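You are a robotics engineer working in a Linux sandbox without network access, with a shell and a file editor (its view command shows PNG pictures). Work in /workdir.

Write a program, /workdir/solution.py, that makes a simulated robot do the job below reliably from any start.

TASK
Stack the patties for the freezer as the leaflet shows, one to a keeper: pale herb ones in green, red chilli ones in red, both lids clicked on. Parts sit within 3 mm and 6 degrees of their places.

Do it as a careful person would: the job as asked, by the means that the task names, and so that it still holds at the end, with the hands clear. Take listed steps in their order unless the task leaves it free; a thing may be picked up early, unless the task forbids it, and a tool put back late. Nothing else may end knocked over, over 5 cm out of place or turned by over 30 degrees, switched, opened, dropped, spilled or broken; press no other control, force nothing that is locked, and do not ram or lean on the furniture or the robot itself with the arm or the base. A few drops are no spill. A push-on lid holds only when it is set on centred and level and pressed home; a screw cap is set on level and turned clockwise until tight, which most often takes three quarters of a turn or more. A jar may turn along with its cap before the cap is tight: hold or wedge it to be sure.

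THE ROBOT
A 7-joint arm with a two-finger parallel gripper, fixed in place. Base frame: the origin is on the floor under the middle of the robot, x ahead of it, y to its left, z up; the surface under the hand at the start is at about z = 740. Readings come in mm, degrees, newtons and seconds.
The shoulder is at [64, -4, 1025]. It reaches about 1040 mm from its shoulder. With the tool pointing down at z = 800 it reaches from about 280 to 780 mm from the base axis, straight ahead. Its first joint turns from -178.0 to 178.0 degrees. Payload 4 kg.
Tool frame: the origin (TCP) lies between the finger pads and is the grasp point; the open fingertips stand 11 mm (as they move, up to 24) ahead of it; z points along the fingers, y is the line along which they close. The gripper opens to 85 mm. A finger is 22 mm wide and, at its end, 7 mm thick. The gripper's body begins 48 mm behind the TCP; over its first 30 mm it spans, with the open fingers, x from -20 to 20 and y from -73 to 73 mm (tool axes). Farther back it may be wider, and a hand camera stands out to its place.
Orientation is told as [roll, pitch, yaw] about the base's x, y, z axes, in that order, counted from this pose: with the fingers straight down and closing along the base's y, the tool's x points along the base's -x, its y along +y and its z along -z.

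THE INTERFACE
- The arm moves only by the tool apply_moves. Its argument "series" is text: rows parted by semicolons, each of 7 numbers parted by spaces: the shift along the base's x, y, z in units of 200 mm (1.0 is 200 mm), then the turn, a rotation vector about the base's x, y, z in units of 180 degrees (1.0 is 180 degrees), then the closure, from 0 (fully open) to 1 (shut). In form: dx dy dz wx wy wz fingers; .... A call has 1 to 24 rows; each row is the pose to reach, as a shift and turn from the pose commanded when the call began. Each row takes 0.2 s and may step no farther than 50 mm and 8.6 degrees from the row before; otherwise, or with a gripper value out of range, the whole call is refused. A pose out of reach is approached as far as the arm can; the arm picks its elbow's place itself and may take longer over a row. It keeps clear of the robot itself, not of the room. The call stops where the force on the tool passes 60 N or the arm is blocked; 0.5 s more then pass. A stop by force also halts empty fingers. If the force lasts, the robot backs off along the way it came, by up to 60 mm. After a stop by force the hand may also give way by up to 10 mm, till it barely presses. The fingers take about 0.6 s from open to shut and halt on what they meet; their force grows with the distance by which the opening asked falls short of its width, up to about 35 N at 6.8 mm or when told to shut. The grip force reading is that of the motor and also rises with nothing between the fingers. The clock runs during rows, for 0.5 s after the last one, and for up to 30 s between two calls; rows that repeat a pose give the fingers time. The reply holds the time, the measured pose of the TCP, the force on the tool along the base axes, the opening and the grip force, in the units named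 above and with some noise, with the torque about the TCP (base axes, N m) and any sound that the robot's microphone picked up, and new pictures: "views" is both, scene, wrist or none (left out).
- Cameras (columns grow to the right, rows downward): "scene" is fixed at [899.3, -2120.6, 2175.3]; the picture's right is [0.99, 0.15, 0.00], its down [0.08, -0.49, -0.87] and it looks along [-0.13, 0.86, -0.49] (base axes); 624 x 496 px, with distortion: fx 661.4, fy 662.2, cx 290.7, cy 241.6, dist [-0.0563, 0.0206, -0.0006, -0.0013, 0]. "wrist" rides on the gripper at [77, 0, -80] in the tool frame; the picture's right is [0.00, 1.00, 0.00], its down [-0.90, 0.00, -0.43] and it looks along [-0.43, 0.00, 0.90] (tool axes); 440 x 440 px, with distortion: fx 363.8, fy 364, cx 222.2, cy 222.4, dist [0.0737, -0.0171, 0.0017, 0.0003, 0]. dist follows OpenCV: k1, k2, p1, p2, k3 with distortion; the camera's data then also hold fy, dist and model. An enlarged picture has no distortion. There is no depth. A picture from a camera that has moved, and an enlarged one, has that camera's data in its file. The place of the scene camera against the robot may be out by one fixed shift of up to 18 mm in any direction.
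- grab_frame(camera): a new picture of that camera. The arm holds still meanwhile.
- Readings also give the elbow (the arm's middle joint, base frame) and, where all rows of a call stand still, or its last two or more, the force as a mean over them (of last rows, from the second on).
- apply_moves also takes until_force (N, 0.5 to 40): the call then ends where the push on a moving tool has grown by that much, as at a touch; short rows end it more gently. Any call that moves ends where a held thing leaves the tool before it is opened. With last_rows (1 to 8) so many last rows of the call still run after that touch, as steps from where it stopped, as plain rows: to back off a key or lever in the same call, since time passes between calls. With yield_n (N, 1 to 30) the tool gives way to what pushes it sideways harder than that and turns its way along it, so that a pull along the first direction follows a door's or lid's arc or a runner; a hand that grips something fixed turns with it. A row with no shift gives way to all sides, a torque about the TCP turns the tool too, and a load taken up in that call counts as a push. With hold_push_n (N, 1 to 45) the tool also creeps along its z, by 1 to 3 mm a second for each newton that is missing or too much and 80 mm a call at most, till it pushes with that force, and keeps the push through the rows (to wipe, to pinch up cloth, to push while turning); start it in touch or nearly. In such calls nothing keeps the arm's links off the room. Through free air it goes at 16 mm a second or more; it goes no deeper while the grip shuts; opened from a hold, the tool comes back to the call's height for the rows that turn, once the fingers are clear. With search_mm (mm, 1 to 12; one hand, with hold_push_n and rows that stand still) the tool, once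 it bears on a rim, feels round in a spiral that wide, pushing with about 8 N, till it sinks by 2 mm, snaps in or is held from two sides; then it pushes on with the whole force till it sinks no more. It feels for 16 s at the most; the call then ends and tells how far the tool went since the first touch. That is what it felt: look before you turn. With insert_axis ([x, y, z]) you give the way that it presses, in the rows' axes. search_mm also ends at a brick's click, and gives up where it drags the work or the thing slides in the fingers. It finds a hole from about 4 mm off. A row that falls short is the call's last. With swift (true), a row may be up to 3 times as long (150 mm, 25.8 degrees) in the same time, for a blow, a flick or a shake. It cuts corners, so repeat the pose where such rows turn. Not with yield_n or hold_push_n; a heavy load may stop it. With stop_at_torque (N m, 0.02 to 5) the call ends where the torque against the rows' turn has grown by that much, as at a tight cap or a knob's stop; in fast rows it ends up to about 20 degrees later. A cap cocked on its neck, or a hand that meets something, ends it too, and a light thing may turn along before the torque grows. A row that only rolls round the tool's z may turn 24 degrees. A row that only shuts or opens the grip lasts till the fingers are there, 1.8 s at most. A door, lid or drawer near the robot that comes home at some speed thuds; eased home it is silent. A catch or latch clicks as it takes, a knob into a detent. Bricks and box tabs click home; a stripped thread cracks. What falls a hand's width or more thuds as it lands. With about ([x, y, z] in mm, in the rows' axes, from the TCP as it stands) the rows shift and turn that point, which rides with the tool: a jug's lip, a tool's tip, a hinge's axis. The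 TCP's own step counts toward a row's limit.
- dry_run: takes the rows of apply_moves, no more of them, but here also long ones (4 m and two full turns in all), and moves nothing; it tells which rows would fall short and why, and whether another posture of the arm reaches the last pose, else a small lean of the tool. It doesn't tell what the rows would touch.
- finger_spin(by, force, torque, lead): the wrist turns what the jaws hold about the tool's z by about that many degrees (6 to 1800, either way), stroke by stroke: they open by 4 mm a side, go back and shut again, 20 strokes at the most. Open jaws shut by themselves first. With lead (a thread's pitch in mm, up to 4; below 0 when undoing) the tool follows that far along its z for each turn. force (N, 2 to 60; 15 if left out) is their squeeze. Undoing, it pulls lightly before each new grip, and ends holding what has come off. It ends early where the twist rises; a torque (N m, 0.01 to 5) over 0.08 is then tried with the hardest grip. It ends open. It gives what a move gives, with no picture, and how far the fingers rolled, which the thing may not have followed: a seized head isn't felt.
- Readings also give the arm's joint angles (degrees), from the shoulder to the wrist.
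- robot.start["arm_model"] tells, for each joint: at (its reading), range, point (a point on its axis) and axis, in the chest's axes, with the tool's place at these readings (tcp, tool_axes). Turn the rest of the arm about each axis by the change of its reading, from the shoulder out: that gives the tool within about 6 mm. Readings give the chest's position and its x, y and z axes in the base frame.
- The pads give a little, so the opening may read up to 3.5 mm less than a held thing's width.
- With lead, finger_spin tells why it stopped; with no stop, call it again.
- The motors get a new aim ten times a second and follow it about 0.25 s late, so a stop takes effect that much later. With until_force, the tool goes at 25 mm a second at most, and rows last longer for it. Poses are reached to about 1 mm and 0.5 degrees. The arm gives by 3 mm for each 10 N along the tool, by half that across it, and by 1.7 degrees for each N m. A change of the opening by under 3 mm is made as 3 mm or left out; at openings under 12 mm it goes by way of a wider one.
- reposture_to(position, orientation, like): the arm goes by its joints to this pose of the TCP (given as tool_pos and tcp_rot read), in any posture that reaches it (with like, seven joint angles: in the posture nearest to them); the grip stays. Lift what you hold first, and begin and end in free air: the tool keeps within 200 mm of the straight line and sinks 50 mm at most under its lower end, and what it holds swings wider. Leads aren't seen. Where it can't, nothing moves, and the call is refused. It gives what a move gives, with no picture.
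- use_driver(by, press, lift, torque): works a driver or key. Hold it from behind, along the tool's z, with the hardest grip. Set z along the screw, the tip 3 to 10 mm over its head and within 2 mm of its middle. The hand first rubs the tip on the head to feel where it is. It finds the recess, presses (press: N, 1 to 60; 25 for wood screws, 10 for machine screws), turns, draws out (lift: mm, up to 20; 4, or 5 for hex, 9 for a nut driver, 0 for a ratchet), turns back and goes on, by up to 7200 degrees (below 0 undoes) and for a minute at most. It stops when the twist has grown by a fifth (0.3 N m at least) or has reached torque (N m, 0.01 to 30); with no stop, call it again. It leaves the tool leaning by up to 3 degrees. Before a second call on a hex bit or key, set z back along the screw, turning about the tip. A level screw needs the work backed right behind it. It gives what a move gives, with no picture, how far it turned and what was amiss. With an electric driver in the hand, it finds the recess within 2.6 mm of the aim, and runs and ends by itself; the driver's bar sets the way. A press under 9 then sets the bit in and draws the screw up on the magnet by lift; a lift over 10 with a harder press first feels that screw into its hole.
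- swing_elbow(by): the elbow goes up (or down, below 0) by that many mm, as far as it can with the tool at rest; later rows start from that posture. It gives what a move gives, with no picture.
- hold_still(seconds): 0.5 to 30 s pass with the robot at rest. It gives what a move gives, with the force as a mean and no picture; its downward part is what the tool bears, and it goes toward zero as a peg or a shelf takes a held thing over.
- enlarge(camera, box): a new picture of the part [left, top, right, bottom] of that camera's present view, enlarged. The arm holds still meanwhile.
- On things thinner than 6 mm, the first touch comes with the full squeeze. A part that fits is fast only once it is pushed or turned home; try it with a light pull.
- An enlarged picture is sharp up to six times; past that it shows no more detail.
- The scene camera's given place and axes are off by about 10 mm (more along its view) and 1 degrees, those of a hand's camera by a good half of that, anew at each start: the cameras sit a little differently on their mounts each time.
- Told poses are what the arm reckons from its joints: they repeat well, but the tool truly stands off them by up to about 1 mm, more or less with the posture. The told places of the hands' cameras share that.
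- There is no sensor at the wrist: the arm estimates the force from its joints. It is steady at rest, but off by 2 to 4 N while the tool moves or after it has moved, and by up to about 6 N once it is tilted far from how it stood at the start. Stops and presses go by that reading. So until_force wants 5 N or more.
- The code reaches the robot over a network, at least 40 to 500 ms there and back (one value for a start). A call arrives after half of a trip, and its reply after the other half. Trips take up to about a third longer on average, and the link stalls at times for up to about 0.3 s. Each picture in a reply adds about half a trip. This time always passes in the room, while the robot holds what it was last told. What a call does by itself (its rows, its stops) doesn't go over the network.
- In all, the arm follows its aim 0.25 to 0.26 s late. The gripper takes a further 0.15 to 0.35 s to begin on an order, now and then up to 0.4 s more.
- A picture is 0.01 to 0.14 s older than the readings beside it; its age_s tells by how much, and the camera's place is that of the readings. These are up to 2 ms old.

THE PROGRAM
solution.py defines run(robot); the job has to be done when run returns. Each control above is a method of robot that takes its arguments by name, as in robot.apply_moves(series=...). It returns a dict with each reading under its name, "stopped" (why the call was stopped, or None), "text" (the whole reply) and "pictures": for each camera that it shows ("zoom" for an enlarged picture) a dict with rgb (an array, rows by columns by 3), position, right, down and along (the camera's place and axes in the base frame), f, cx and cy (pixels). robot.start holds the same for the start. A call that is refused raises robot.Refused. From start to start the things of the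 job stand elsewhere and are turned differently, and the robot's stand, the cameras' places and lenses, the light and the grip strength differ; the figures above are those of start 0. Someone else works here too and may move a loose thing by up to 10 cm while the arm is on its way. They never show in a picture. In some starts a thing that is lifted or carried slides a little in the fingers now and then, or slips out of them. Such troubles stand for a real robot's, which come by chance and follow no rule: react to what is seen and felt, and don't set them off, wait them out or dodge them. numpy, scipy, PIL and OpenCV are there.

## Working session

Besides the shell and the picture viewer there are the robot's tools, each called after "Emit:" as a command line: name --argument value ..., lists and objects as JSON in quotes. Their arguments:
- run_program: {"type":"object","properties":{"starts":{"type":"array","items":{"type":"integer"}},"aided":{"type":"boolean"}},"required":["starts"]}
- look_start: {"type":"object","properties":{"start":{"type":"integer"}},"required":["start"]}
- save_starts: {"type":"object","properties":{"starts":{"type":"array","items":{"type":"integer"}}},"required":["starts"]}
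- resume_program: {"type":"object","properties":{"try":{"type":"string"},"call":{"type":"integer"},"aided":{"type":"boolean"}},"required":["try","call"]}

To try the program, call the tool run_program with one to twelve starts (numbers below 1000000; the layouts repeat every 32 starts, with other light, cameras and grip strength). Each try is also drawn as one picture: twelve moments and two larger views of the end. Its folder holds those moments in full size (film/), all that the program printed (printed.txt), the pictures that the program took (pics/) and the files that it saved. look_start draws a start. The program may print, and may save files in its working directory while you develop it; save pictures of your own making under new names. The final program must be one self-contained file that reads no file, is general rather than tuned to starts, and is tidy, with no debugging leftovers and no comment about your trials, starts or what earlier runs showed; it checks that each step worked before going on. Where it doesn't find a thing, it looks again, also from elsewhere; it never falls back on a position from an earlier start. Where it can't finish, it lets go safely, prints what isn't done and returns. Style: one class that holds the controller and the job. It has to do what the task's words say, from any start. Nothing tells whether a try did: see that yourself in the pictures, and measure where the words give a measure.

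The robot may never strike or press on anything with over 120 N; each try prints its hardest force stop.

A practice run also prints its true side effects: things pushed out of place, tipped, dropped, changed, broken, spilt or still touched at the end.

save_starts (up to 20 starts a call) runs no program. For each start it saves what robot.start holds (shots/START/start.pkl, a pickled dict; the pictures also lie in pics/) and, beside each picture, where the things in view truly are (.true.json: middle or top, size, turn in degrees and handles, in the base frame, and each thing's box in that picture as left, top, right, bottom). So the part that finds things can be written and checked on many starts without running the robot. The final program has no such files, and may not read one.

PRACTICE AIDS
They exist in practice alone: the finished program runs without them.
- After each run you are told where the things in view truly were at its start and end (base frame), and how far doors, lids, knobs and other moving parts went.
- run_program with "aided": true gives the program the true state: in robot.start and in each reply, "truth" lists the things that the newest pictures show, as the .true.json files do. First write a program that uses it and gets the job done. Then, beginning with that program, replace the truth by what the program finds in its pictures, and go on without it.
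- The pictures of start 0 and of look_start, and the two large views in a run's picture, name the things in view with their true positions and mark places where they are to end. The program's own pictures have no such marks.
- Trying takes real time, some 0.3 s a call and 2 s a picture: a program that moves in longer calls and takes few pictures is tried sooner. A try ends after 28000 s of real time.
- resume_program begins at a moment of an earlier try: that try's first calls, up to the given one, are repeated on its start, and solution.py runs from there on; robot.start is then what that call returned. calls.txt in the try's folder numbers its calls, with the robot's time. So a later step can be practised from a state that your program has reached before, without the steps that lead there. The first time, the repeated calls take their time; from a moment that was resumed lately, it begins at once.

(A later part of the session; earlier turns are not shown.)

```bash
cd /workdir && cat src/a_vision.py
```

```text
"""Stack patties in keepers on the holder, three to a colour, and click both lids on.

Everything is found with the wrist camera. Lengths are in mm and angles in degrees.
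A round thing's pose is the middle of its top face (top) and the direction of its axis.
"""
from types import SimpleNamespace as Record

import cv2
import numpy as np
from scipy.ndimage import map_coordinates, maximum_filter
from scipy.optimize import least_squares
from scipy.spatial.transform import Rotation, Slerp

UP = np.array([0.0, 0.0, 1.0])
TABLE = 740.0
TABLE_RGB = np.array([84.0, 62.0, 44.0])  # pictures are balanced so that the table looks like this
COLOURS = ("green", "red")

# outline: circles (radius, depth under the top) that can bound the thing in a picture;
# band: the outline is a narrow rim rather than an edge; rough: how far it strays from a circle.
SHAPES = {
    "ring": Record(radius=30.5, height=6.0, outline=[(28.9, 0)], band=True, rough=0.4, match=0.75),
    "keeper": Record(radius=30.0, height=36.0, outline=[(28.4, 0)], band=True, rough=0.4, match=0.75),
    "lid": Record(radius=30.0, height=24.0, outline=[(30, 15), (30, 18)], band=False, rough=0.4, match=0.82),
    "patty": Record(radius=25.5, height=19.0, band=False, rough=1.0, match=0.7,
                    outline=[(23, 2), (23.8, 3.3), (24.6, 8), (24.4, 12), (23.9, 14)]),
    "plate": Record(radius=95.0, height=13.0, outline=[(95, 0)], band=False, rough=1.2, match=0.8),
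}
HOLDER = Record(length=210.0, width=105.0, top=TABLE + 12, ring_gap=110.0, ring_offset=6.5)
LEAFLET = Record(width=420.0, depth=190.0, height=265.0)

# How freely a fit may change x, y, z (mm) and the two tilts (degrees).
ON_SURFACE = (30, 30, 0.3, 0.05, 0.05)
ANY_POSE = (30, 30, 30, 20, 20)


def unit(vector):
    return vector / np.linalg.norm(vector, axis=-1, keepdims=True)


def direction(angle):
    angle = np.radians(angle)
    return np.stack([np.cos(angle), np.sin(angle), 0 * angle], -1)


def apart(a, b):
    """Distance in the horizontal plane."""
    return np.linalg.norm(np.asarray(a)[..., :2] - np.asarray(b)[..., :2], axis=-1)


def slant(axis):
    return np.degrees(np.arccos(np.clip(axis[2], -1, 1)))


def upright(axis):
    """The shortest turn that takes the vertical to axis."""
    hinge = np.cross(UP, axis) + [1e-9, 0, 0]
    return Rotation.from_rotvec(unit(hinge) * slant(axis), degrees=True)


# ---------------------------------------------------------------- pictures

def make_view(picture, mount, gains, fingers):
    """A picture with its camera; mount corrects the camera's told pose, fingers hide a part."""
    told = Rotation.from_matrix(np.array([picture[k] for k in ("right", "down", "along")]).T)
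    view = Record(told=told, told_origin=np.array(picture["position"], float),
                  focal=np.array([picture["f"], picture.get("fy", picture["f"])]),
                  centre=np.array([picture["cx"], picture["cy"]]),
                  distortion=picture.get("dist", np.zeros(5)), raw=picture["rgb"], fingers=fingers)
    develop(view, mount, gains)
    return view


def camera_pose(view, mount):
    return (view.told_origin + view.told.apply(mount[:3]),
            (view.told * Rotation.from_rotvec(mount[3:6], degrees=True)).as_matrix())


def develop(view, mount, gains):
    view.origin, view.axes = camera_pose(view, mount)
    view.rgb = cv2.GaussianBlur(view.raw.astype(np.float32), (0, 0), 0.7) * np.float32(gains)
    for finger in view.fingers:
        hide(view, finger)


def hide(view, points):
    """Blank the part of the picture that the hull of these points covers."""
    pixels = project(view, points, field=2.5)
    pixels = pixels[np.isfinite(pixels[:, 0])]
    if len(pixels) > 2:
        mask = np.zeros(view.rgb.shape[:2], np.uint8)
        cv2.fillConvexPoly(mask, cv2.convexHull(pixels.astype(np.int32)), 1)
        view.rgb[mask > 0] = np.nan


def project(view, points, field=1.0):
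    local = (points - view.origin) @ view.axes
    depth = np.where(local[..., 2] > 1, local[..., 2], np.nan)
    x, y = local[..., 0] / depth, local[..., 1] / depth
    k1, k2, p1, p2, k3 = view.distortion
    r = np.where(x * x + y * y < field, x * x + y * y, np.nan)
    scale = 1 + r * (k1 + r * (k2 + r * k3))
    return view.centre + view.focal * np.stack([x * scale + 2 * p1 * x * y + p2 * (r + 2 * x * x),
                                                y * scale + 2 * p2 * x * y + p1 * (r + 2 * y * y)], -1)


def sample(view, image, points):
    """The image's values at these places; nan where they are out of sight."""
    pixels = np.nan_to_num(project(view, points), nan=-9)
    return map_coordinates(image, [pixels[..., 1], pixels[..., 0]], order=1, cval=np.nan)


def channel(view, kind, colour):
    """An image in which such a thing is brighter than what lies round it."""
    r, g, b = view.rgb.transpose(2, 0, 1)
    if kind in ("plate", "leaflet"):
        return (g + b) / 2
    if colour == "red":
        return r - (g + b) / 2
    return r - b if kind == "patty" else g - (r + b) / 2


def hue(view, top, axis, radii):
    """Median log(red / green) on these circles round top."""
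    spokes = upright(axis).apply(direction(np.arange(0, 360, 15)))
    points = top + np.multiply.outer(radii, spokes)
    ratio = np.log((sample(view, view.rgb[..., 0], points) + 6) / (sample(view, view.rgb[..., 1], points) + 6))
    return np.nanmedian(ratio) if np.isfinite(ratio).any() else np.nan


def right_colour(view, thing):
    """Whether the colours in and on the outline suit the thing."""
    centre = thing.top - thing.axis * (15 if thing.kind == "lid" else 0)
    inside = hue(view, centre, thing.axis, [8, 14, 20])
    if thing.kind == "plate":
        return True
    if thing.kind == "ring":
        band = hue(view, centre, thing.axis, [28.9]) - inside
        return -0.22 < inside < 0.35 and (band < -0.1 if thing.colour == "green" else band > 0.2)
    if thing.kind == "patty" and thing.colour == "green":
        return 0.15 < inside < 0.56
    return inside < -0.08 if thing.colour == "green" else inside > (0.56 if thing.kind == "patty" else 0.4)


# ---------------------------------------------------------------- outlines

def edge_strength(view, image, shape, top, axis, span):
    """Outline points, their outward directions, and the edge's strength at offsets along these."""
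    spokes = upright(axis).apply(direction(np.arange(0, 360, 4)))
    radius, depth = np.array(shape.outline, float).T
    aside, above = (spokes @ (view.origin - top))[:, None], axis @ (view.origin - top)
    outermost = ((radius - aside) / (abs(above) + depth)).argmax(1)
    points = top + spokes * radius[outermost, None] - axis * depth[outermost, None]
    pixel = np.linalg.norm(view.origin - top) / view.focal[0]
    offsets = np.arange(-span, span + 0.01, 0.2)

    def fall(at):
        inner, outer = (sample(view, image, points[:, None] + spokes[:, None] * (offsets + at + side)[:, None])
                        for side in (-pixel, pixel))
        return inner - outer

    if shape.band:
        strength = np.sqrt(np.maximum(fall(1.5), 0) * np.maximum(-fall(-1.5), 0))
    else:
        strength = np.maximum(fall(0), 0)
    return points, spokes, offsets, strength, pixel


def best_shift(view, image, shape, top, axis, span):
    """Slide the outline in its plane to where it meets most edges; also tells how well it does."""
    _, spokes, offsets, strength, _ = edge_strength(view, image, shape, top, axis, span)
    steps = np.arange(-span, span + 0.01, 0.7)
    shifts = np.array([(x, y, 0) for x in steps for y in steps if np.hypot(x, y) <= span])
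    shifts = upright(axis).apply(shifts)
    columns = np.rint((shifts @ spokes.T + span) / 0.2).astype(int).clip(0, len(offsets) - 1)
    merit = np.sqrt(np.nan_to_num(strength))[np.arange(len(spokes)), columns].mean(1)
    return top + shifts[merit.argmax()], merit.max()


def fit(view, kind, colour, top, axis=UP, span=8.0, freedom=ON_SURFACE):
    """Fit a thing's outline near the given pose.

    Of the result, seen is the share of the outline in sight and match the share of that on an edge.
    """
    shape, image = SHAPES[kind], channel(view, kind, colour)
    top, _ = best_shift(view, image, shape, np.array(top, float), axis, span)
    stiffness, change = 1 / np.array(freedom, float), np.zeros(5)
    for window in (3.0, 2.4, 2.0, 2.0):
        points, spokes, offsets, strength, pixel = edge_strength(view, image, shape, top, axis, window)
        seen = np.isfinite(strength).all(1)
        strength = np.nan_to_num(strength)
        offset, peak = offsets[strength.argmax(1)], strength.max(1) * seen
        floor = max(1.5 if shape.band else 4.0, 0.25 * np.percentile(peak, 75))
        found = (peak > floor) & (abs(offset) < window - 0.1)
        rays = points - view.origin
        gradient = spokes - np.outer((spokes * rays).sum(1) / (rays @ axis), axis)
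        frame = upright(axis).as_matrix()
        slopes = np.c_[gradient @ frame, np.radians(np.cross(points - top, gradient) @ frame[:, :2])]
        noise = shape.rough + 0.4 * pixel
        step = np.zeros(5)
        for _ in range(5):
            weight = found / (1 + ((offset - slopes @ step) / (0.6 * noise)) ** 2) / (1.5 * noise) ** 2
            step = np.linalg.solve(slopes.T * weight @ slopes + np.diag(stiffness ** 2),
                                   slopes.T * weight @ offset - stiffness ** 2 * change)
        change += step
        top = top + frame @ step[:3]
        axis = Rotation.from_rotvec(frame[:, :2] @ step[3:], degrees=True).apply(axis)
    good = found & (abs(offset - slopes @ step) < noise)
    return Record(kind=kind, colour=colour, top=top, axis=axis, seen=seen.mean(),
                  match=good.sum() / max(seen.sum(), 1), contrast=np.median(peak[good]) if good.any() else 0,
                  edge=(points + spokes * offset[:, None])[good], distance=np.linalg.norm(view.origin - top))


def candidates(view, kind, colour, height, centre, reach):
    """Places near centre where the picture resembles such a thing with its top at this height."""
    shape, cell = SHAPES[kind], 4.0 if kind == "plate" else 1.5
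    radius, depth = max(shape.outline)
    steps = np.arange(-reach - radius - 10, reach + radius + 10, cell)
    grid = np.stack(np.meshgrid(centre[0] + steps, centre[1] + steps, [height - min(depth, 15)]), -1)[:, :, 0]
    plan = sample(view, channel(view, kind, colour), grid)
    rows, columns = np.gradient(plan)
    scale = np.hypot(rows, columns) + 4
    rows, columns = (np.nan_to_num(part / scale).astype(np.float32) for part in (rows, columns))
    count = int((radius + 8) / cell)
    y, x = np.mgrid[-count:count + 1, -count:count + 1] * cell
    r = np.hypot(x, y) + 1e-6
    if shape.band:
        ring = np.exp(-((r - radius - 1.8) / 1.5) ** 2) - np.exp(-((r - radius + 1.8) / 1.5) ** 2)
    else:
        ring = np.exp(-((r - radius) / (2 * cell)) ** 2)
    ring /= abs(ring).sum()
    vote = -cv2.filter2D(columns, -1, ring * x / r) - cv2.filter2D(rows, -1, ring * y / r)
    peaks = (vote == maximum_filter(vote, count | 1)) & (vote > 0.07) & (apart(grid, centre) < reach)
    return [np.array([*place[:2], height]) for place in grid[peaks][np.argsort(-vote[peaks])][:8]]


def convincing(thing):
    shape = SHAPES[thing.kind]
    return thing.seen > (0.4 if thing.kind == "plate" else 0.6) and thing.match > shape.match


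def find(view, kind, colour, centre, reach, support):
    """Upright things of one sort near centre; support tells how high the surface is at a place."""
    shape, found = SHAPES[kind], []
    for place in candidates(view, kind, colour, support(centre) + shape.height, centre, reach):
        rise = support(place) + shape.height - place[2]
        place = place + (place - view.origin) * rise / (place[2] - view.origin[2])
        thing = fit(view, kind, colour, place)
        if convincing(thing) and right_colour(view, thing):
            found.append(thing)
    return found


# ---------------------------------------------------------------- the leaflet and the camera's mount

def leaflet_face(leaflet):
    """Points on the leaflet's board; foot is the middle of its lower edge, facing points to its back."""
    side = direction(leaflet.facing + 90) * LEAFLET.width
    rise = direction(leaflet.facing) * LEAFLET.depth + UP * LEAFLET.height
    return leaflet.foot + np.mgrid[-0.5:0.5:25j, 0:1:20j].reshape(2, -1).T @ np.array([side, rise])


def find_leaflet(views):
    """The pose at which the lower and side edges of a pale, leaning board fit the pictures best."""
    along, up = np.linspace(-0.48, 0.48, 13), np.linspace(0.03, 0.6, 6)
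    border = np.r_[np.c_[along, 0 * along], np.c_[0 * up - 0.5, up], np.c_[0 * up + 0.5, up]]
    outward = np.r_[[(0, -1)] * 13, [(-1, 0)] * 6, [(1, 0)] * 6] / np.array([LEAFLET.width, 325.0])
    images = [channel(view, "leaflet", None) for view in views]

    def merit(poses, gap):
        foot = np.c_[poses[:, :2], np.full(len(poses), TABLE)][:, None]
        side = LEAFLET.width * direction(poses[:, 2] + 90)[:, None]
        rise = (LEAFLET.depth * direction(poses[:, 2]) + LEAFLET.height * UP)[:, None]
        total, count = 0, 0
        for view, image in zip(views, images):
            inner, outer = (sample(view, image, foot + side * at[:, :1] + rise * at[:, 1:])
                            for at in (border - gap * outward, border + gap * outward))
            contrast = np.minimum(inner, 130) - outer - np.maximum(outer - 80, 0)
            total, count = total + np.nan_to_num(contrast), count + np.isfinite(contrast)
        return (total / np.maximum(count, 1)).mean(1)

    poses = np.array([(*(reach * direction(bearing))[:2], bearing + turn) for reach in range(450, 1100, 20)
                      for bearing in np.arange(-60, 100, 1200 / reach) for turn in range(-42, 43, 6)])
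    for gap, step in ((16, None), (8, (5, 5, 1.5)), (4, (2, 2, 0.5))):
        if step:
            poses = best + np.mgrid[-4:5, -4:5, -4:5].reshape(3, -1).T * step
        scores = merit(poses, gap)
        best = poses[scores.argmax()]
    return Record(foot=np.array([*best[:2], TABLE]), facing=best[2], score=scores.max())


def find_rings(view, centre, reach, doubt):
    """The holder's two rings, if both are in sight; their apparent height may be out by doubt."""
    level, rings = HOLDER.top + SHAPES["ring"].height, []
    for colour in COLOURS:
        fits = [fit(view, "ring", colour, place, freedom=(30, 30, 10, 0.05, 0.05))
                for height in level + np.arange(-doubt, doubt + 1, 14)
                for place in candidates(view, "ring", colour, height, centre, reach)[:4]]
        rings.append([ring for ring in fits if convincing(ring) and right_colour(view, ring)])
    pairs = [(green, red) for green in rings[0] for red in rings[1]
             if abs(apart(green.top, red.top) - HOLDER.ring_gap) < 6]
    return max(pairs, key=lambda pair: pair[0].match + pair[1].match, default=())


def solve_mount(sightings):
    """The camera's mounting error that makes all sightings (view, ring) of the two rings agree.

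    Also gives the rings' middles and the mean misfit.
    """
    rays = [(ring.edge - view.origin) @ view.axes for view, ring in sightings]
    level, radius = HOLDER.top + SHAPES["ring"].height, SHAPES["ring"].outline[0][0]
    centres = [np.mean([ring.top[:2] for _, ring in sightings if ring.colour == c], 0) for c in COLOURS]

    def misfit(x):
        centres, errors = x[8:].reshape(2, 2), []
        for (view, ring), local in zip(sightings, rays):
            origin, axes = camera_pose(view, x)
            sight = local @ axes.T
            points = origin + sight * ((level + x[6] - origin[2]) / sight[:, 2:])
            error = apart(points, centres[COLOURS.index(ring.colour)]) - radius - x[7]
            errors.append(error * 200 / ring.distance)
        expected = np.r_[x[:8] / [8, 8, 15, 0.8, 0.8, 0.8, 0.4, 0.2], (apart(*centres) - HOLDER.ring_gap) / 0.1]
        return np.concatenate([1.5 * expected] + errors)

    result = least_squares(misfit, np.r_[np.zeros(8), np.ravel(centres)])
    return result.x[:6], result.x[8:].reshape(2, 2), np.mean(abs(result.fun[9:]))


def white_balance(views):
    """Gains that give the brown table, which fills most of these views, its standard colour."""
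    pixels = np.concatenate([view.raw[:290:4, ::4].reshape(-1, 3) for view in views]).astype(float)
    red, green = pixels[:, 0], pixels[:, 1]
    pixels = pixels[(red > 1.08 * green) & (red < 2 * green) & (green < np.percentile(green, 65))]
    return TABLE_RGB / np.median(pixels, 0)
```

```bash
cd /workdir && cat src/b_robot.py
```

```text
# ---------------------------------------------------------------- the hand and the arm

SHOULDER = np.array([60.0, 0.0, 1025.0])
HAND_LENGTH = 312.0  # from the wrist to the TCP
DOWNWARD = Rotation.from_matrix(np.diag([-1.0, 1.0, -1.0]))  # the tool's axes at zero roll, pitch and yaw
SURVEY_HEIGHT = 1120.0
TURNS = (0, 17, -17, 34, -34, 51, -51, 68, -68, 85, -85)

# opening: to go round the thing; width: between the pads; depth: how far down they hold it.
GRIPS = {
    "keeper": Record(opening=74.0, width=60.0, depth=20.0, squeeze=55.0),
    "patty": Record(opening=63.0, width=50.0, depth=10.5, squeeze=49.4),
    "lid": Record(opening=42.0, width=21.0, depth=13.0, squeeze=0.0),
}
NESTING = 6.0  # how deep a keeper's foot or a lid's plug goes into the rim below
PATTY_DEPTH = 8.0  # how far a patty's top lies under its keeper's rim
STEPS = ("keeper", "patty") * 3 + ("lid",)


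def bearing(place):
    return np.degrees(np.arctan2(place[1], place[0] - SHOULDER[0]))


def polar(radius, angle, height):
    return SHOULDER * [1, 1, 0] + radius * direction(angle) + height * UP


def spin(angle):
    return Rotation.from_euler("z", angle, degrees=True)


def attitude(heading, lean=0.0):
    """The tool's axes with the camera on the side of heading and the fingers leaning that way."""
    return spin(heading + 180) * Rotation.from_euler("y", lean, degrees=True) * DOWNWARD


def reachable(position, axes):
    wrist = position - axes.apply([0, 0, HAND_LENGTH])
    return 275 < np.linalg.norm(wrist - SHOULDER) < 712 and apart(wrist, SHOULDER) > 190


def fingertip(opening):
    """How far the fingertips stand ahead of the TCP."""
    return np.interp(opening, [20, 40, 50, 60, 70, 85], [24, 22.4, 20.8, 19, 16.2, 11])


def finger_points(opening, spare=0.0):
    """Points on the two fingers, in the tool's frame."""
    section = np.array([(0, 0), (7, 0), (0, -18), (9, -18), (0, -37), (15, -37), (0, -55), (28, -55)])
    return [np.array([(x, side * (opening / 2 + y), fingertip(opening) + z + spare)
                      for x in (-11 - spare, 0, 11 + spare) for y, z in section]) for side in (-1, 1)]


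def hand_points(opening):
    """Points on the fingers, the gripper's body, the camera and the wrist, in the tool's frame."""
    body = np.mgrid[-20:20:2j, -73:73:9j, -48:-48:1j].reshape(3, -1).T
    camera = np.mgrid[40:105:4j, -28:28:3j, -52:-52:1j].reshape(3, -1).T
    wrist = [48 * direction(np.arange(0, 360, 30)) - UP * back for back in (78, 130, 190, 250, 310)]
    return np.concatenate(finger_points(opening) + [body, camera] + wrist)


def cylinder(top, axis, radius, height):
    circle = upright(axis).apply(radius * direction(np.arange(0, 360, 20)))
    return np.concatenate([top + circle, top + circle - axis * height])


def name(kind, colour):
    return f"{'herb' if colour == 'green' else 'chilli'} patty" if kind == "patty" else f"{colour} {kind}"


class PattyStacker:
    """The robot's controller and the job. A step that goes wrong raises RuntimeError."""

    def __init__(self, robot):
        self.robot = robot
        self.reply = robot.start
        self.opening = 85.0
        self.mount = np.zeros(6)
        self.gains = np.ones(3)
        self.leaflet = None
        self.stacks = {}  # by colour: the middle of the uppermost rim
        self.done = {colour: 0 for colour in COLOURS}
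        self.plates = []
        self.things = []  # loose keepers, patties and lids
        self.held = None  # the thing in the hand, its pose in the tool's frame

    # ------------------------------------------------------------ moving

    @property
    def position(self):
        return np.array(self.reply["tool_pos"], float)

    @property
    def axes(self):
        return Rotation.from_euler("xyz", self.reply["tcp_rot"], degrees=True) * DOWNWARD

    def send(self, rows, **options):
        """One call; each row is a shift and a turn from the pose last commanded."""
        series = ";".join(" ".join(f"{value:.6f}" for value in (*shift / 200, *turn / 180, 1 - self.opening / 85))
                          for shift, turn in rows)
        self.reply = self.robot.apply_moves(series=series, **options)
        stopped = self.reply["stopped"]
        if stopped and "left the tool" in stopped:
            raise RuntimeError("it slipped out of the fingers")
        if stopped and "until_force" not in options:
            raise RuntimeError(f"the arm stopped: {stopped}")

    def follow(self, poses, look=False):
        """Move through these poses, more gently with a load; with look, end with a picture."""
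        stride, swing = (30, 6) if self.held else (45, 8)
        steps = [(self.position, self.axes)]
        for position, axes in poses:
            start, start_axes = steps[-1]
            turn = (axes * start_axes.inv()).as_rotvec(degrees=True)
            count = int(max(np.linalg.norm(position - start) / stride, np.linalg.norm(turn) / swing)) + 1
            steps += [(start + (position - start) * share, Rotation.from_rotvec(turn * share, degrees=True) * start_axes)
                      for share in np.arange(1, count + 1) / count]
        steps = steps[1:] + steps[-1:] * (2 if look else 1)
        while steps:
            batch, steps = steps[:18], steps[18:]
            self.send([(position - self.position, (axes * self.axes.inv()).as_rotvec(degrees=True))
                       for position, axes in batch], **({"views": "wrist"} if look and not steps else {}))
            if np.linalg.norm(batch[-1][0] - self.position) > 4:
                raise RuntimeError("the arm fell short of its aim")
        return self.view() if look else None

    def go(self, position, axes=None, look=False):
        return self.follow([(position, self.axes if axes is None else axes)], look)

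    def rise(self, height, look=False):
        """Go straight up, as far as the arm reaches."""
        while height > 5 and not reachable(self.position + height * UP, self.axes):
            height -= 5
        return self.go(self.position + height * UP, look=look)

    def feel_down(self, depth, stride=4.0, force=7):
        """Go down by depth or until something is touched; tells whether it was."""
        count = int(max(depth, 0) / stride) + 1
        self.send([(-UP * depth * row / count, np.zeros(3)) for row in range(1, count + 1)], until_force=force)
        return bool(self.reply["stopped"])

    def set_fingers(self, opening):
        self.opening = opening
        self.send([(np.zeros(3), np.zeros(3))])

    def travel(self, position, axes, look=False):
        """Go there round the robot's column, no higher than it takes to clear what is on the table."""
        start, shares = self.position, np.linspace(0, 1, 25)
        angles = np.linspace(bearing(start), bearing(position), len(shares))
        turning = Slerp([0, 1], Rotation.concatenate([spin(-angles[0]) * self.axes, spin(-angles[-1]) * axes]))
        attitudes = [spin(angle) * turning(share) for angle, share in zip(angles, shares)]
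        radii = np.linspace(apart(start, SHOULDER), apart(position, SHOULDER), len(shares))
        routes = []
        for detour in (0, 50, 100, 160, 230):
            bend = detour * np.minimum(1, 1.3 * np.sin(np.pi * shares))
            path = np.array([polar(*place) for place in
                             zip(radii - bend, angles, np.linspace(start[2], position[2], len(shares)))])
            lacking = [max(0, 10 - self.clearance(place, turn, 12)) for place, turn in zip(path, attitudes)]
            needed = path[:, 2] + lacking
            path[:, 2] = (needed[None] - 0.5 * np.maximum(apart(path[:, None], path[None]) - 30, 0)).max(1)
            blocked = sum(not reachable(place, turn) for place, turn in zip(path, attitudes))
            routes.append((300 * blocked + path[:, 2].max() + 0.1 * detour, path))
        path = min(routes, key=lambda route: route[0])[1]
        poses = [(path[0], attitudes[0])]
        for pose in zip(path[1:-1], attitudes[1:-1]):
            if np.linalg.norm(pose[0] - poses[-1][0]) > 20 or (pose[1] * poses[-1][1].inv()).magnitude() > 0.08:
                poses.append(pose)
        return self.follow(poses + [(path[-1], axes), (position, axes)], look)

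    # ------------------------------------------------------------ what stands where

    def on_holder(self, points, margin):
        if not self.stacks:
            return np.zeros(np.shape(points)[:-1], bool)
        green, red = (self.stacks[colour] * [1, 1, 0] for colour in COLOURS)
        along, offset = unit(red - green), points - (green + red) / 2
        return ((abs(offset @ along) < HOLDER.length / 2 + margin)
                & (abs(offset @ np.cross(UP, along) + HOLDER.ring_offset) < HOLDER.width / 2 + margin))

    def support(self, place):
        """The height of the surface on which a thing there stands."""
        for plate in self.plates:
            if apart(place, plate.top) < SHAPES["plate"].radius:
                return TABLE + np.interp(apart(place, plate.top), [50, 90], [5, 11])
        return HOLDER.top if self.on_holder(place, 0) else TABLE

    def skyline(self, points, margin, ignore=None):
        """For each point, the height of the tallest thing within margin of it."""
        heights = [np.where(self.on_holder(points, margin), HOLDER.top, TABLE)]
        for plate in self.plates:
            distance = apart(points, plate.top)
            heights.append((TABLE + np.interp(distance + margin, [72, 93], [5, 13]))
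                           * (distance < SHAPES["plate"].radius + margin))
        for colour, rim in self.stacks.items():
            lid = SHAPES["lid"].height - NESTING if self.done[colour] == len(STEPS) else 0
            heights.append((rim[2] + lid) * (apart(points, rim) < SHAPES["ring"].radius + margin))
        for thing in self.things:
            if thing is not ignore:
                heights.append(thing.top[2] * (apart(points, thing.top) < SHAPES[thing.kind].radius + margin))
        if self.leaflet:
            offset, room = points - self.leaflet.foot, margin + 15
            back = offset @ direction(self.leaflet.facing) + room
            over = abs(offset @ direction(self.leaflet.facing + 90)) < LEAFLET.width / 2 + room
            heights.append((TABLE + LEAFLET.height * np.clip(back / LEAFLET.depth, 0, 1))
                           * (over & (back < LEAFLET.depth + 2 * room)))
        return np.max(heights, 0)

    def clearance(self, position, axes, margin, opening=None, ignore=None, loaded=True):
        """The least gap under the hand and its load in this pose."""
        points = hand_points(opening or max(self.opening, self.reply["grip_width"]))
        if self.held and loaded:
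            shape = SHAPES[self.held.kind]
            points = np.concatenate([points, cylinder(self.held.top, self.held.axis, shape.radius, shape.height)])
        points = position + axes.apply(points)
        return (points[:, 2] - self.skyline(points, margin, ignore)).min()

    # ------------------------------------------------------------ looking

    def view(self):
        fingers = [self.position + self.axes.apply(finger) for finger in finger_points(self.reply["grip_width"], 1)]
        return make_view(self.reply["pictures"]["wrist"], self.mount, self.gains, fingers)

    def look(self):
        return self.go(self.position, look=True)

    def look_at(self, target, distance, turn=0, lean=20, aside=0.0):
        """A picture with target a little above its middle, or aside, and at about this distance."""
        sight = unit(np.array([-0.33, aside, 0.94]))
        for further in range(0, 200, 40):
            for outward in range(0, 41, 8):
                tip = Rotation.from_rotvec(direction(bearing(target) - 90) * outward, degrees=True)
                for share in (1, 0.5, 0):
                    axes = tip * attitude(bearing(target) + turn, lean * share)
                    position = target - axes.apply(sight * (distance + further) + [77, 0, -80])
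                    if reachable(position, axes) and self.clearance(position, axes, 15) > 15:
                        return self.travel(position, axes, look=True)
        raise RuntimeError("there is no place to look from")

    def look_down(self, radius, angle):
        return self.go(polar(radius, angle, SURVEY_HEIGHT), attitude(angle, 29), look=True)

    def observe(self, view):
        """Bring the lists of plates and loose things up to date from one picture."""
        hide(view, leaflet_face(self.leaflet))
        for colour, rim in self.stacks.items():
            if self.done[colour]:
                hide(view, cylinder(rim, UP, 32, rim[2] - HOLDER.top))
        drop = view.origin[2] - TABLE
        centre, reach = view.origin + view.axes[:, 2] * drop / -view.axes[2, 2], 0.85 * drop
        for plate in find(view, "plate", None, centre, reach, lambda place: TABLE):
            twins = [other for other in self.plates if apart(other.top, plate.top) < 150]
            if not twins or plate.seen > twins[0].seen or apart(plate.top, twins[0].top) > 12:
                self.plates = [other for other in self.plates if apart(other.top, plate.top) >= 150] + [plate]
        found = []
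        for kind in GRIPS:
            for colour in COLOURS:
                found += [thing for thing in find(view, kind, colour, centre, reach, self.support)
                          if apart(thing.top, self.stacks[colour]) < 650 and apart(thing.top, SHOULDER) < 1000
                          and all(apart(thing.top, other.top) > 25 for other in found)]
        for thing in self.things:
            if all(apart(thing.top, other.top) > 35 for other in found):
                outline = cylinder(thing.top, thing.axis, SHAPES[thing.kind].radius + 5, 0)
                if np.isfinite(sample(view, view.rgb[..., 0], outline)).mean() < 0.9:
                    found.append(thing)
        self.things = found

    def loose(self, kind, colour):
        return [thing for thing in self.things if (thing.kind, thing.colour) == (kind, colour)]

    def survey(self):
        """Find the holder and the leaflet, calibrate the camera on the rings, and list the things."""
        self.rise(SURVEY_HEIGHT - self.position[2])
        self.reply = self.robot.reposture_to(
            position=polar(400, 0, SURVEY_HEIGHT).tolist(), like=[0, 10, 0, 80, 0, 90, 0],
            orientation=(attitude(0) * DOWNWARD.inv()).as_euler("xyz", degrees=True).tolist())
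        self.set_fingers(85)
        views, sightings = [], []
        for radius, angle in ((400, -45), (400, 0), (400, 45), (400, 90), (550, 68), (550, 23), (550, -23), (550, -68)):
            if sightings and radius > 400:
                break
            view = self.look_down(radius, angle)
            views.append(view)
            sightings += [(view, ring) for ring in find_rings(view, polar(radius + 100, angle, 0), 350, 14)]
        if not sightings:
            raise RuntimeError("the holder was not found")
        self.mount, rings, _ = solve_mount(sightings)
< truncated lines 289-316 >
...], 0), []
        raise RuntimeError("the pictures of the holder do not agree")

    def search(self, kind, colour):
        """Look over the table, outward from the holder, until such a thing shows."""
        middle = bearing(self.stacks[colour])
        for radius in (500, 680, 330, 780):
            for turn in (0, 25, -25, 50, -50):
                if self.loose(kind, colour):
                    return
                self.observe(self.look_at(polar(radius + 60, middle + turn, TABLE), 420))
        raise RuntimeError("none was found")

    # ------------------------------------------------------------ picking up

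    def grasp_pose(self, thing, turn, lean):
        grip, slope = GRIPS[thing.kind], np.sin(np.radians(lean))
        axes = upright(thing.axis) * attitude(bearing(thing.top) + turn, lean)
        crossing = -7 * slope  # where the thing's axis passes the fingers' ends
        depth = grip.depth - (0 if thing.kind == "patty" else (11 + crossing) * slope)
        return thing.top - thing.axis * depth - axes.apply([crossing, 0, fingertip(grip.width)]), axes

    def plan_grasp(self, thing):
        """The turn and lean of the hand that leave most room and reach both the thing and its stack."""
        rim, options = self.stacks[thing.colour], []
        for lean in range(0, 43, 6):
            if not reachable(rim + 85 * UP, attitude(bearing(rim), lean)) and apart(rim, SHOULDER) > 600:
                continue
            for turn in TURNS:
                position, axes = self.grasp_pose(thing, turn, lean)
                if reachable(position, axes) and reachable(position + 70 * UP, axes):
                    room = sum(self.clearance(position, axes, margin, GRIPS[thing.kind].opening, thing) > 0.8
                               for margin in (0, 2, 4, 7, 11))
                    options.append((np.interp(room, range(6), [500, 90, 50, 25, 8, 0]) + lean + abs(turn) / 12, turn, lean))
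        if not options or min(options)[0] >= 500:
            raise RuntimeError("the fingers cannot get at it")
        return min(options)[1:]

    def sight(self, view, thing, reach):
        """Measure a listed thing anew; tells how far it has moved, or None if it is not there."""
        found = find(view, thing.kind, thing.colour, thing.top, reach, self.support)
        if not found:
            return None
        nearest = min(found, key=lambda other: apart(other.top, thing.top))
        moved, thing.top = apart(nearest.top, thing.top), nearest.top
        return moved

    def approach(self, kind, colour):
        """Bring the open fingers round such a thing; it may be moved meanwhile, so keep looking."""
        place = self.stacks[colour]
        for _ in range(10):
            self.search(kind, colour)
            place = min(self.loose(kind, colour), key=lambda thing: apart(thing.top, place)).top
            self.opening = 85.0
            self.observe(self.look_at(place, 240))
            thing = min(self.loose(kind, colour), key=lambda thing: apart(thing.top, place), default=None)
            if thing is None or apart(thing.top, place) > 60:
                self.observe(self.look_at(place, 380))
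                continue
            grasp = self.plan_grasp(thing)
            self.opening = GRIPS[kind].opening
            position, axes = self.grasp_pose(thing, *grasp)
            moved = self.sight(self.travel(position + 45 * UP, axes, look=True), thing, 40)
            if moved is None or moved > 4:
                continue
            position, axes = self.grasp_pose(thing, *grasp)
            moved = self.sight(self.go(position + (GRIPS[kind].depth + 8) * UP, axes, look=True), thing, 25)
            if moved is not None and moved < 1.5:
                position, axes = self.grasp_pose(thing, *grasp)
                self.go(np.array([*position[:2], self.position[2]]), axes)
                if not self.feel_down(self.position[2] - position[2]):
                    return thing
            self.rise(50)
        raise RuntimeError("it could not be approached")

    def grip_softly(self):
        """Close on a patty just enough to hold it: any further, and the jaws squeeze with a force that dents."""
        squeeze = GRIPS["patty"].squeeze
        for attempt in range(14):
            self.set_fingers(squeeze)
            force = self.reply["finger_force"]
            self.reply = self.robot.hold_still(seconds=0.5)
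            force = (force + self.reply["finger_force"]) / 2
            if max(0.9 - 0.04 * attempt, 0.5) < force < 8:
                return
            if force < 0.3:
                squeeze -= 0.05 if attempt < 6 else 0.2
            self.set_fingers(GRIPS["patty"].opening)
        raise RuntimeError("the fingers get no hold on it")

    def pick(self, kind, colour):
        thing = self.approach(kind, colour)
        if kind == "patty":
            self.grip_softly()
        else:
            self.set_fingers(GRIPS[kind].squeeze)
            if abs(self.reply["grip_width"] - GRIPS[kind].width) > 2.5:
                raise RuntimeError("the fingers closed to the wrong width")
        gripped = fit(self.look(), kind, colour, thing.top, thing.axis)
        if gripped.match < 0.5:
            raise RuntimeError("it is not between the fingers")
        self.things = [other for other in self.things if other is not thing]
        self.held = Record(kind=kind, colour=colour, source=gripped.top, axis=self.axes.inv().apply(gripped.axis),
                           top=self.axes.inv().apply(gripped.top - self.position))
        self.check_held(self.rise(25, look=True))

    def check_held(self, view):
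        """Measure how the thing sits in the fingers now; tells how far it has slid."""
        held = self.held
        top, axis = self.position + self.axes.apply(held.top), self.axes.apply(held.axis)
        now = fit(view, held.kind, held.colour, top, axis, 3, (1, 1, 0.5, 0.3, 0.3))
        if now.match < 0.6 or np.linalg.norm(now.top - top) > 1.0:
            freedom = (3, 3, 5, 1, 1) if held.kind == "patty" else ANY_POSE
            now = max((fit(view, held.kind, held.colour, top - drop * UP, axis, 5, freedom) for drop in (0, 4, 9)),
                      key=lambda option: option.match)
        if now.match < 0.55 or self.reply["grip_width"] < GRIPS[held.kind].width - 4:
            raise RuntimeError("it is no longer held properly")
        held.top, held.axis = self.axes.inv().apply(now.top - self.position), self.axes.inv().apply(now.axis)
        return np.linalg.norm(now.top - top)

    # ------------------------------------------------------------ setting down

    def carry_pose(self, place, turn):
        """The tool's pose that holds the load level with the middle of its underside at place."""
        axes = attitude(bearing(place) + turn)
        axes = upright(axes.apply(self.held.axis)).inv() * axes
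        return place + SHAPES[self.held.kind].height * UP - axes.apply(self.held.top), axes

    def viewpoint(self, rim, turn):
        """Where the load has to be for the camera to see the rim past it."""
        return rim + 22 * UP - 62 * direction(bearing(rim) + turn)

    def plan_delivery(self, rim):
        options = []
        for turn in TURNS:
            seated, waiting = self.carry_pose(rim, turn), self.carry_pose(self.viewpoint(rim, turn), turn)
            if reachable(*seated) and reachable(*waiting) and reachable(seated[0] + 40 * UP, seated[1]):
                lift = max(0, 10 - self.clearance(*waiting, 8))
                room = self.clearance(seated[0] + 22 * UP, seated[1], 12, GRIPS[self.held.kind].opening, loaded=False)
                options.append((lift + 10 * max(0, 20 - room) + abs(turn) / 10, turn, lift))
        if not options:
            raise RuntimeError("the stack is out of reach")
        return min(options)[1:]

    def sight_rim(self, view, colour, reach):
        """Measure the uppermost rim of a stack anew; tells how far it has moved, or None if it is not there."""
        rim, kind = self.stacks[colour], "keeper" if self.done[colour] else "ring"
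        fits = [fit(view, kind, colour, place) for place in [rim] + candidates(view, kind, colour, rim[2], rim, reach)]
        fits = [found for found in fits if found.seen > 0.5 and found.match > 0.75]
        if not fits:
            return None
        self.stacks[colour] = np.array([*min(fits, key=lambda found: apart(found.top, rim)).top[:2], rim[2]])
        return apart(self.stacks[colour], rim)

    def find_stacks(self):
        """Look for both stacks from farther off, in case the holder has been moved."""
        for colour in COLOURS:
            if self.done[colour] < len(STEPS):
                self.sight_rim(self.look_at(self.stacks[colour], 300), colour, 130)

    def line_up(self):
        """Bring the load to just above its stack; gives the hand's turn there."""
        colour = self.held.colour
        for _ in range(5):
            turn, lift = self.plan_delivery(self.stacks[colour])
            view = self.travel(*self.carry_pose(self.viewpoint(self.stacks[colour], turn) + lift * UP, turn), look=True)
            self.check_held(view)
            moved = self.sight_rim(view, colour, 50)
            if moved is None:
                self.find_stacks()
            elif moved < 4:
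                over = self.stacks[colour]
                self.check_held(self.follow([self.carry_pose(over + (22 + lift) * UP, turn),
                                             self.carry_pose(over + 10 * UP, turn)], look=True))
                return turn
        raise RuntimeError("the stack's rim was not found")

    def underside(self):
        held = self.held
        return self.position + self.axes.apply(held.top - held.axis * SHAPES[held.kind].height)

    def seat(self):
        """Lower a keeper or lid until it has gone into the rim below."""
        for nudge in ((0, 0, 0), (0, 0, 0), (1.2, 0, 0), (-0.6, 1, 0), (-0.6, -1, 0)):
            turn = self.line_up()
            rim = self.stacks[self.held.colour]
            for _ in range(2):
                self.go(*self.carry_pose(rim + nudge + 3 * UP, turn))
            self.feel_down(NESTING + 9, stride=1.0, force=6)
            self.check_held(self.look())
            if self.underside()[2] < rim[2] - NESTING / 2:
                return
            self.rise(20)
        raise RuntimeError("it does not go into the rim")

    def click(self):
        """Press the lid harder and harder until it is heard to snap home; tells whether it did."""
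        rest, depth, snapped = self.reply["contact_force"][2], 0.0, "snap" in self.reply["text"]
        while not snapped and depth < 24 and self.reply["contact_force"][2] - rest < 48:
            self.send([(-UP * row, np.zeros(3)) for row in (1.0, 2.0)])
            depth, snapped = depth + 2, "snap" in self.reply["text"]
        give = 0.3 * max(self.reply["contact_force"][2] - rest, 0)
        self.send([(UP * give, np.zeros(3))])
        return snapped

    def lower_patty(self):
        """Dip the patty into its keeper until the fingers, which do not fit inside, are just over the rim."""
        for _ in range(3):
            turn = self.line_up()
            rim = self.stacks[self.held.colour]
            position, axes = self.carry_pose(rim + 3 * UP, turn)
            for _ in range(2):
                self.go(position, axes)
            lowest = min((position + axes.apply(finger))[:, 2].min() for finger in finger_points(GRIPS["patty"].width))
            self.feel_down(lowest - rim[2] - 1.5, stride=1.5, force=6)
            if self.check_held(self.look()) < 2.5:
                return
            self.rise(20)

    def release(self):
        opening = GRIPS[self.held.kind].opening
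        self.held = None
        self.set_fingers(opening)

    def put_aside(self):
        """Leave the hand empty and free: a load goes back to where it was taken from."""
        if self.held:
            try:
                self.check_held(self.look())
                place = self.held.source - SHAPES[self.held.kind].height * UP
                self.travel(*self.carry_pose(place + 12 * UP, 0))
                self.feel_down(12 if self.held.kind == "patty" else 20)
            except RuntimeError:
                pass
            self.release()
        else:
            self.set_fingers(min(self.reply["grip_width"] + 14, 85))
        self.rise(60)

    # ------------------------------------------------------------ the job

    def in_place(self, view, kind, colour):
        """Whether the picture shows such a thing sitting properly on top of its stack."""
        rim = self.stacks[colour]
        if kind == "patty":
            edge = fit(view, "keeper", colour, rim)
            patty = Record(kind=kind, colour=colour, top=edge.top - PATTY_DEPTH * UP, axis=UP)
            return convincing(edge) and edge.match > 0.85 and right_colour(view, patty)
        top = rim + (SHAPES[kind].height - NESTING) * UP
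        found = fit(view, kind, colour, top, freedom=ANY_POSE)
        if convincing(found) and apart(found.top, top) < 4 and abs(found.top[2] - top[2]) < 2.5 and slant(found.axis) < 4:
            if kind == "keeper":
                self.stacks[colour] = np.array([*found.top[:2], top[2]])
            return True
        return False

    def add(self, kind, colour):
        """Put one more thing on a stack, trying again where it fails."""
        for _ in range(8):
            try:
                self.pick(kind, colour)
                if kind == "patty":
                    self.lower_patty()
                else:
                    self.seat()
                if kind == "lid" and not self.click():
                    raise RuntimeError("it did not click")
                self.release()
                if self.in_place(self.rise(65, look=True), kind, colour):
                    return
                raise RuntimeError("it does not sit properly")
            except (RuntimeError, self.robot.Refused) as trouble:
                print(f"{name(kind, colour)}: {trouble}")
                spot = self.position
                self.put_aside()
                if kind != "lid" and self.in_place(self.look_at(self.stacks[colour], 200), kind, colour):
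                    return
                self.observe(self.look_at(np.array([*spot[:2], TABLE]), 330))
        raise RuntimeError(f"gave up on the {name(kind, colour)}")

    def work(self):
        try:
            self.survey()
            for kind in STEPS:
                for colour in COLOURS:
                    self.add(kind, colour)
                    self.done[colour] += 1
            print("Both stacks are filled and closed.")
        except (RuntimeError, self.robot.Refused) as trouble:
            missing = [name(kind, colour) for colour in COLOURS for kind in STEPS[self.done[colour]:]]
            print(f"Stopped: {trouble}. Not stacked: {', '.join(missing)}.")
            self.put_aside()
        self.rise(80)


def run(robot):
    PattyStacker(robot).work()
```

```bash
cd /workdir && cat dev/trace.py dev/build.sh; ls runs/023_start0; tail -40 runs/023_start0/notes.txt
```

```text
# ---- development recorder
import pickle, time as _time
_real_run = run
class _Rec:
    def __init__(s, robot):
        s.r=robot; s.start=robot.start; s.Refused=robot.Refused; s.log=[('start',{},robot.start)]; s.notes=[]
    def __getattr__(s, k):
        def f(**kw):
            r=getattr(s.r,k)(**kw); s.log.append((k,kw,r)); return r
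        return f
_REC=None
def _note(*a):
    _REC.notes.append('%4d t%5.0f '%(len(_REC.log)-1,_REC.log[-1][2].get('time',0))+' '.join(str(x) for x in a))
def _fmt(x):
    if isinstance(x,np.ndarray): return str(np.round(x,1).tolist())
    if isinstance(x,float): return '%.2f'%x
    if isinstance(x,Record):
        if hasattr(x,'kind'): return '<%s %s %s tilt%.0f%s>'%(x.colour,x.kind,_fmt(x.top),slant(x.axis),' m%.2f s%.2f'%(x.match,x.seen) if hasattr(x,'match') else '')
        return '<>'
    if isinstance(x,(tuple,list)): return '('+','.join(_fmt(y) for y in x)+')'
    return str(x)
def _wrap(n,extra=None):
    g=getattr(PattyStacker,n,None)
    if g is None: return
    def f(self,*a,**k):
        try: r=g(self,*a,**k)
        except Exception as e: _note(n,'RAISED',repr(e)[:150]); raise
        _note(n,_fmt(a),'->',_fmt(r),extra(self) if extra else ''); return r
    setattr(PattyStacker,n,f)
def _truth(self):
    h=self.held; t=[t for t in self.reply.get('truth') or [] if t['name']==name(h.kind,h.colour)]
    if not t: return ''
    c=self.position+self.axes.apply(h.top-h.axis*SHAPES[h.kind].height/2); t=min(t,key=lambda t:np.linalg.norm(c-t['centre']))
    return 'err '+_fmt(c-t['centre'])+' tilt %.0f/%d'%(slant(self.axes.apply(h.axis)),t['tilt'])
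for _n in ('plan_grasp','sight','plan_delivery','sight_rim','in_place','click','put_aside','find_stacks','find_fallen','right','turn_over'): _wrap(_n)
_wrap('check_held',lambda s:'w%.1f f%.1f '%(s.reply['grip_width'],s.reply['finger_force'])+_truth(s))
_wrap('seat',lambda s:'depth %.1f'%(s.underside()[2]-s.stacks[s.held.colour][2]))
_wrap('grip_softly',lambda s:'asked %.2f f%.1f'%(s.opening,s.reply['finger_force']))
_wrap('calibrate',lambda s:_fmt(s.mount)+_fmt(list(s.stacks.values())))
_wrap('survey',lambda s:' '.join(_fmt(t) for t in s.plates+s.things)+' leaflet %s %.0f %.0f'%(_fmt(s.leaflet.foot),s.leaflet.facing,s.leaflet.score)+_fmt(s.gains))
_wrap('add',lambda s:'elbow %s joints %s'%(s.reply['elbow'],[round(j) for j in s.reply['joint angles']]))
def run(robot):
    global _REC
    _REC=_Rec(robot)
    try: _real_run(_REC)
    finally:
        open('notes.txt','w').write('\n'.join(_REC.notes)+'\n')
        if not getattr(robot,'replay',0): pickle.dump(_REC.log,open('trace.pkl','wb'))
cd /workdir; cat src/a_vision.py src/b_robot.py > solution.py; [ "$1" = dev ] && cat dev/trace.py >> solution.py; python3 -c "import ast;ast.parse(open('/workdir/solution.py').read())"; wc -l solution.py
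calls.txt
film
film.png
notes.txt
pics
printed.txt
solution.py
 213 t  486 in_place (<>,patty,green) -> True 
 213 t  486 add (patty,green) -> None elbow [365.2, 155.0, 1269.9] joints [28, 54, -11, 41, 9, 79, -4]
 214 t  490 plan_grasp (<red patty [814.5, -71.4, 759.0] tilt0 m0.99 s1.00>) -> (0,12) 
 215 t  494 sight (<>,<red patty [813.8, -71.0, 759.0] tilt0 m0.99 s1.00>,40) -> 0.80 
 216 t  496 sight (<>,<red patty [813.9, -71.3, 759.1] tilt0 m0.99 s1.00>,25) -> 0.24 
 238 t  526 grip_softly () -> None asked 49.30 f0.8
 240 t  529 check_held (<>) -> 0.20 w49.2 f0.9 err [-0.1, 1.3, -0.2] tilt 0/0
 240 t  529 plan_delivery ([569.1, 280.4, 848.0]) -> (0,0) 
 242 t  537 check_held (<>) -> 0.18 w49.6 f0.4 err [-0.2, 0.3, 0.8] tilt 0/0
 242 t  537 sight_rim (<>,red,50) -> 0.34 
 243 t  539 check_held (<>) -> 0.15 w49.6 f1.0 err [-0.3, 0.2, 0.2] tilt 0/0
 247 t  545 check_held (<>) -> 0.40 w49.2 f1.0 err [-0.4, 1.2, 0.6] tilt 0/0
 249 t  548 in_place (<>,patty,red) -> True 
 249 t  548 add (patty,red) -> None elbow [279.9, 80.0, 1374.0] joints [21, 34, -12, 82, 9, 53, -7]
 250 t  552 plan_grasp (<green lid [518.1, 160.4, 764.1] tilt0 m1.00 s1.00>) -> (0,6) 
 251 t  556 sight (<>,<green lid [517.3, 160.5, 764.2] tilt0 m1.00 s1.00>,40) -> 0.81 
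 252 t  558 sight (<>,<green lid [517.0, 160.6, 764.1] tilt0 m1.00 s1.00>,25) -> 0.29 
 257 t  566 check_held (<>) -> 0.52 w21.1 f34.3 err [-0.5, 0.5, 0.8] tilt 0/0
 257 t  566 plan_delivery ([645.6, 360.8, 848.0]) -> (0,0) 
 258 t  570 check_held (<>) -> 0.68 w21.1 f35.1 err [-0.4, 1.0, 0.7] tilt 0/0
 258 t  570 sight_rim (<>,green,50) -> 0.25 
 259 t  572 check_held (<>) -> 0.33 w21.1 f34.8 err [-0.9, 0.8, 1.4] tilt 0/0
 263 t  580 check_held (<>) -> 1.32 w21.1 f34.9 err [-0.6, 0.5, 2.6] tilt 2/0
 264 t  581 plan_delivery ([645.6, 360.6, 848.0]) -> (0,0) 
 265 t  584 check_held (<>) -> 0.52 w21.1 f34.5 err [0.2, 1.1, 2.6] tilt 0/2
 265 t  584 sight_rim (<>,green,50) -> 0.21 
 266 t  586 check_held (<>) -> 0.20 w21.1 f35.1 err [-0.6, 0.8, 2.2] tilt 0/2
 270 t  593 check_held RAISED RuntimeError('it is no longer held properly')
 270 t  593 seat RAISED RuntimeError('it is no longer held properly')
 271 t  594 check_held RAISED RuntimeError('it is no longer held properly')
 273 t  597 put_aside () -> None 
 310 t  753 put_aside () -> None 
 348 t  914 put_aside () -> None 
 386 t 1069 put_aside () -> None 
 424 t 1224 put_aside () -> None 
 462 t 1379 put_aside () -> None 
 500 t 1537 put_aside () -> None 
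 538 t 1694 put_aside () -> None 
 539 t 1696 add RAISED RuntimeError('gave up on the green lid')
 541 t 1699 put_aside () -> None 
```

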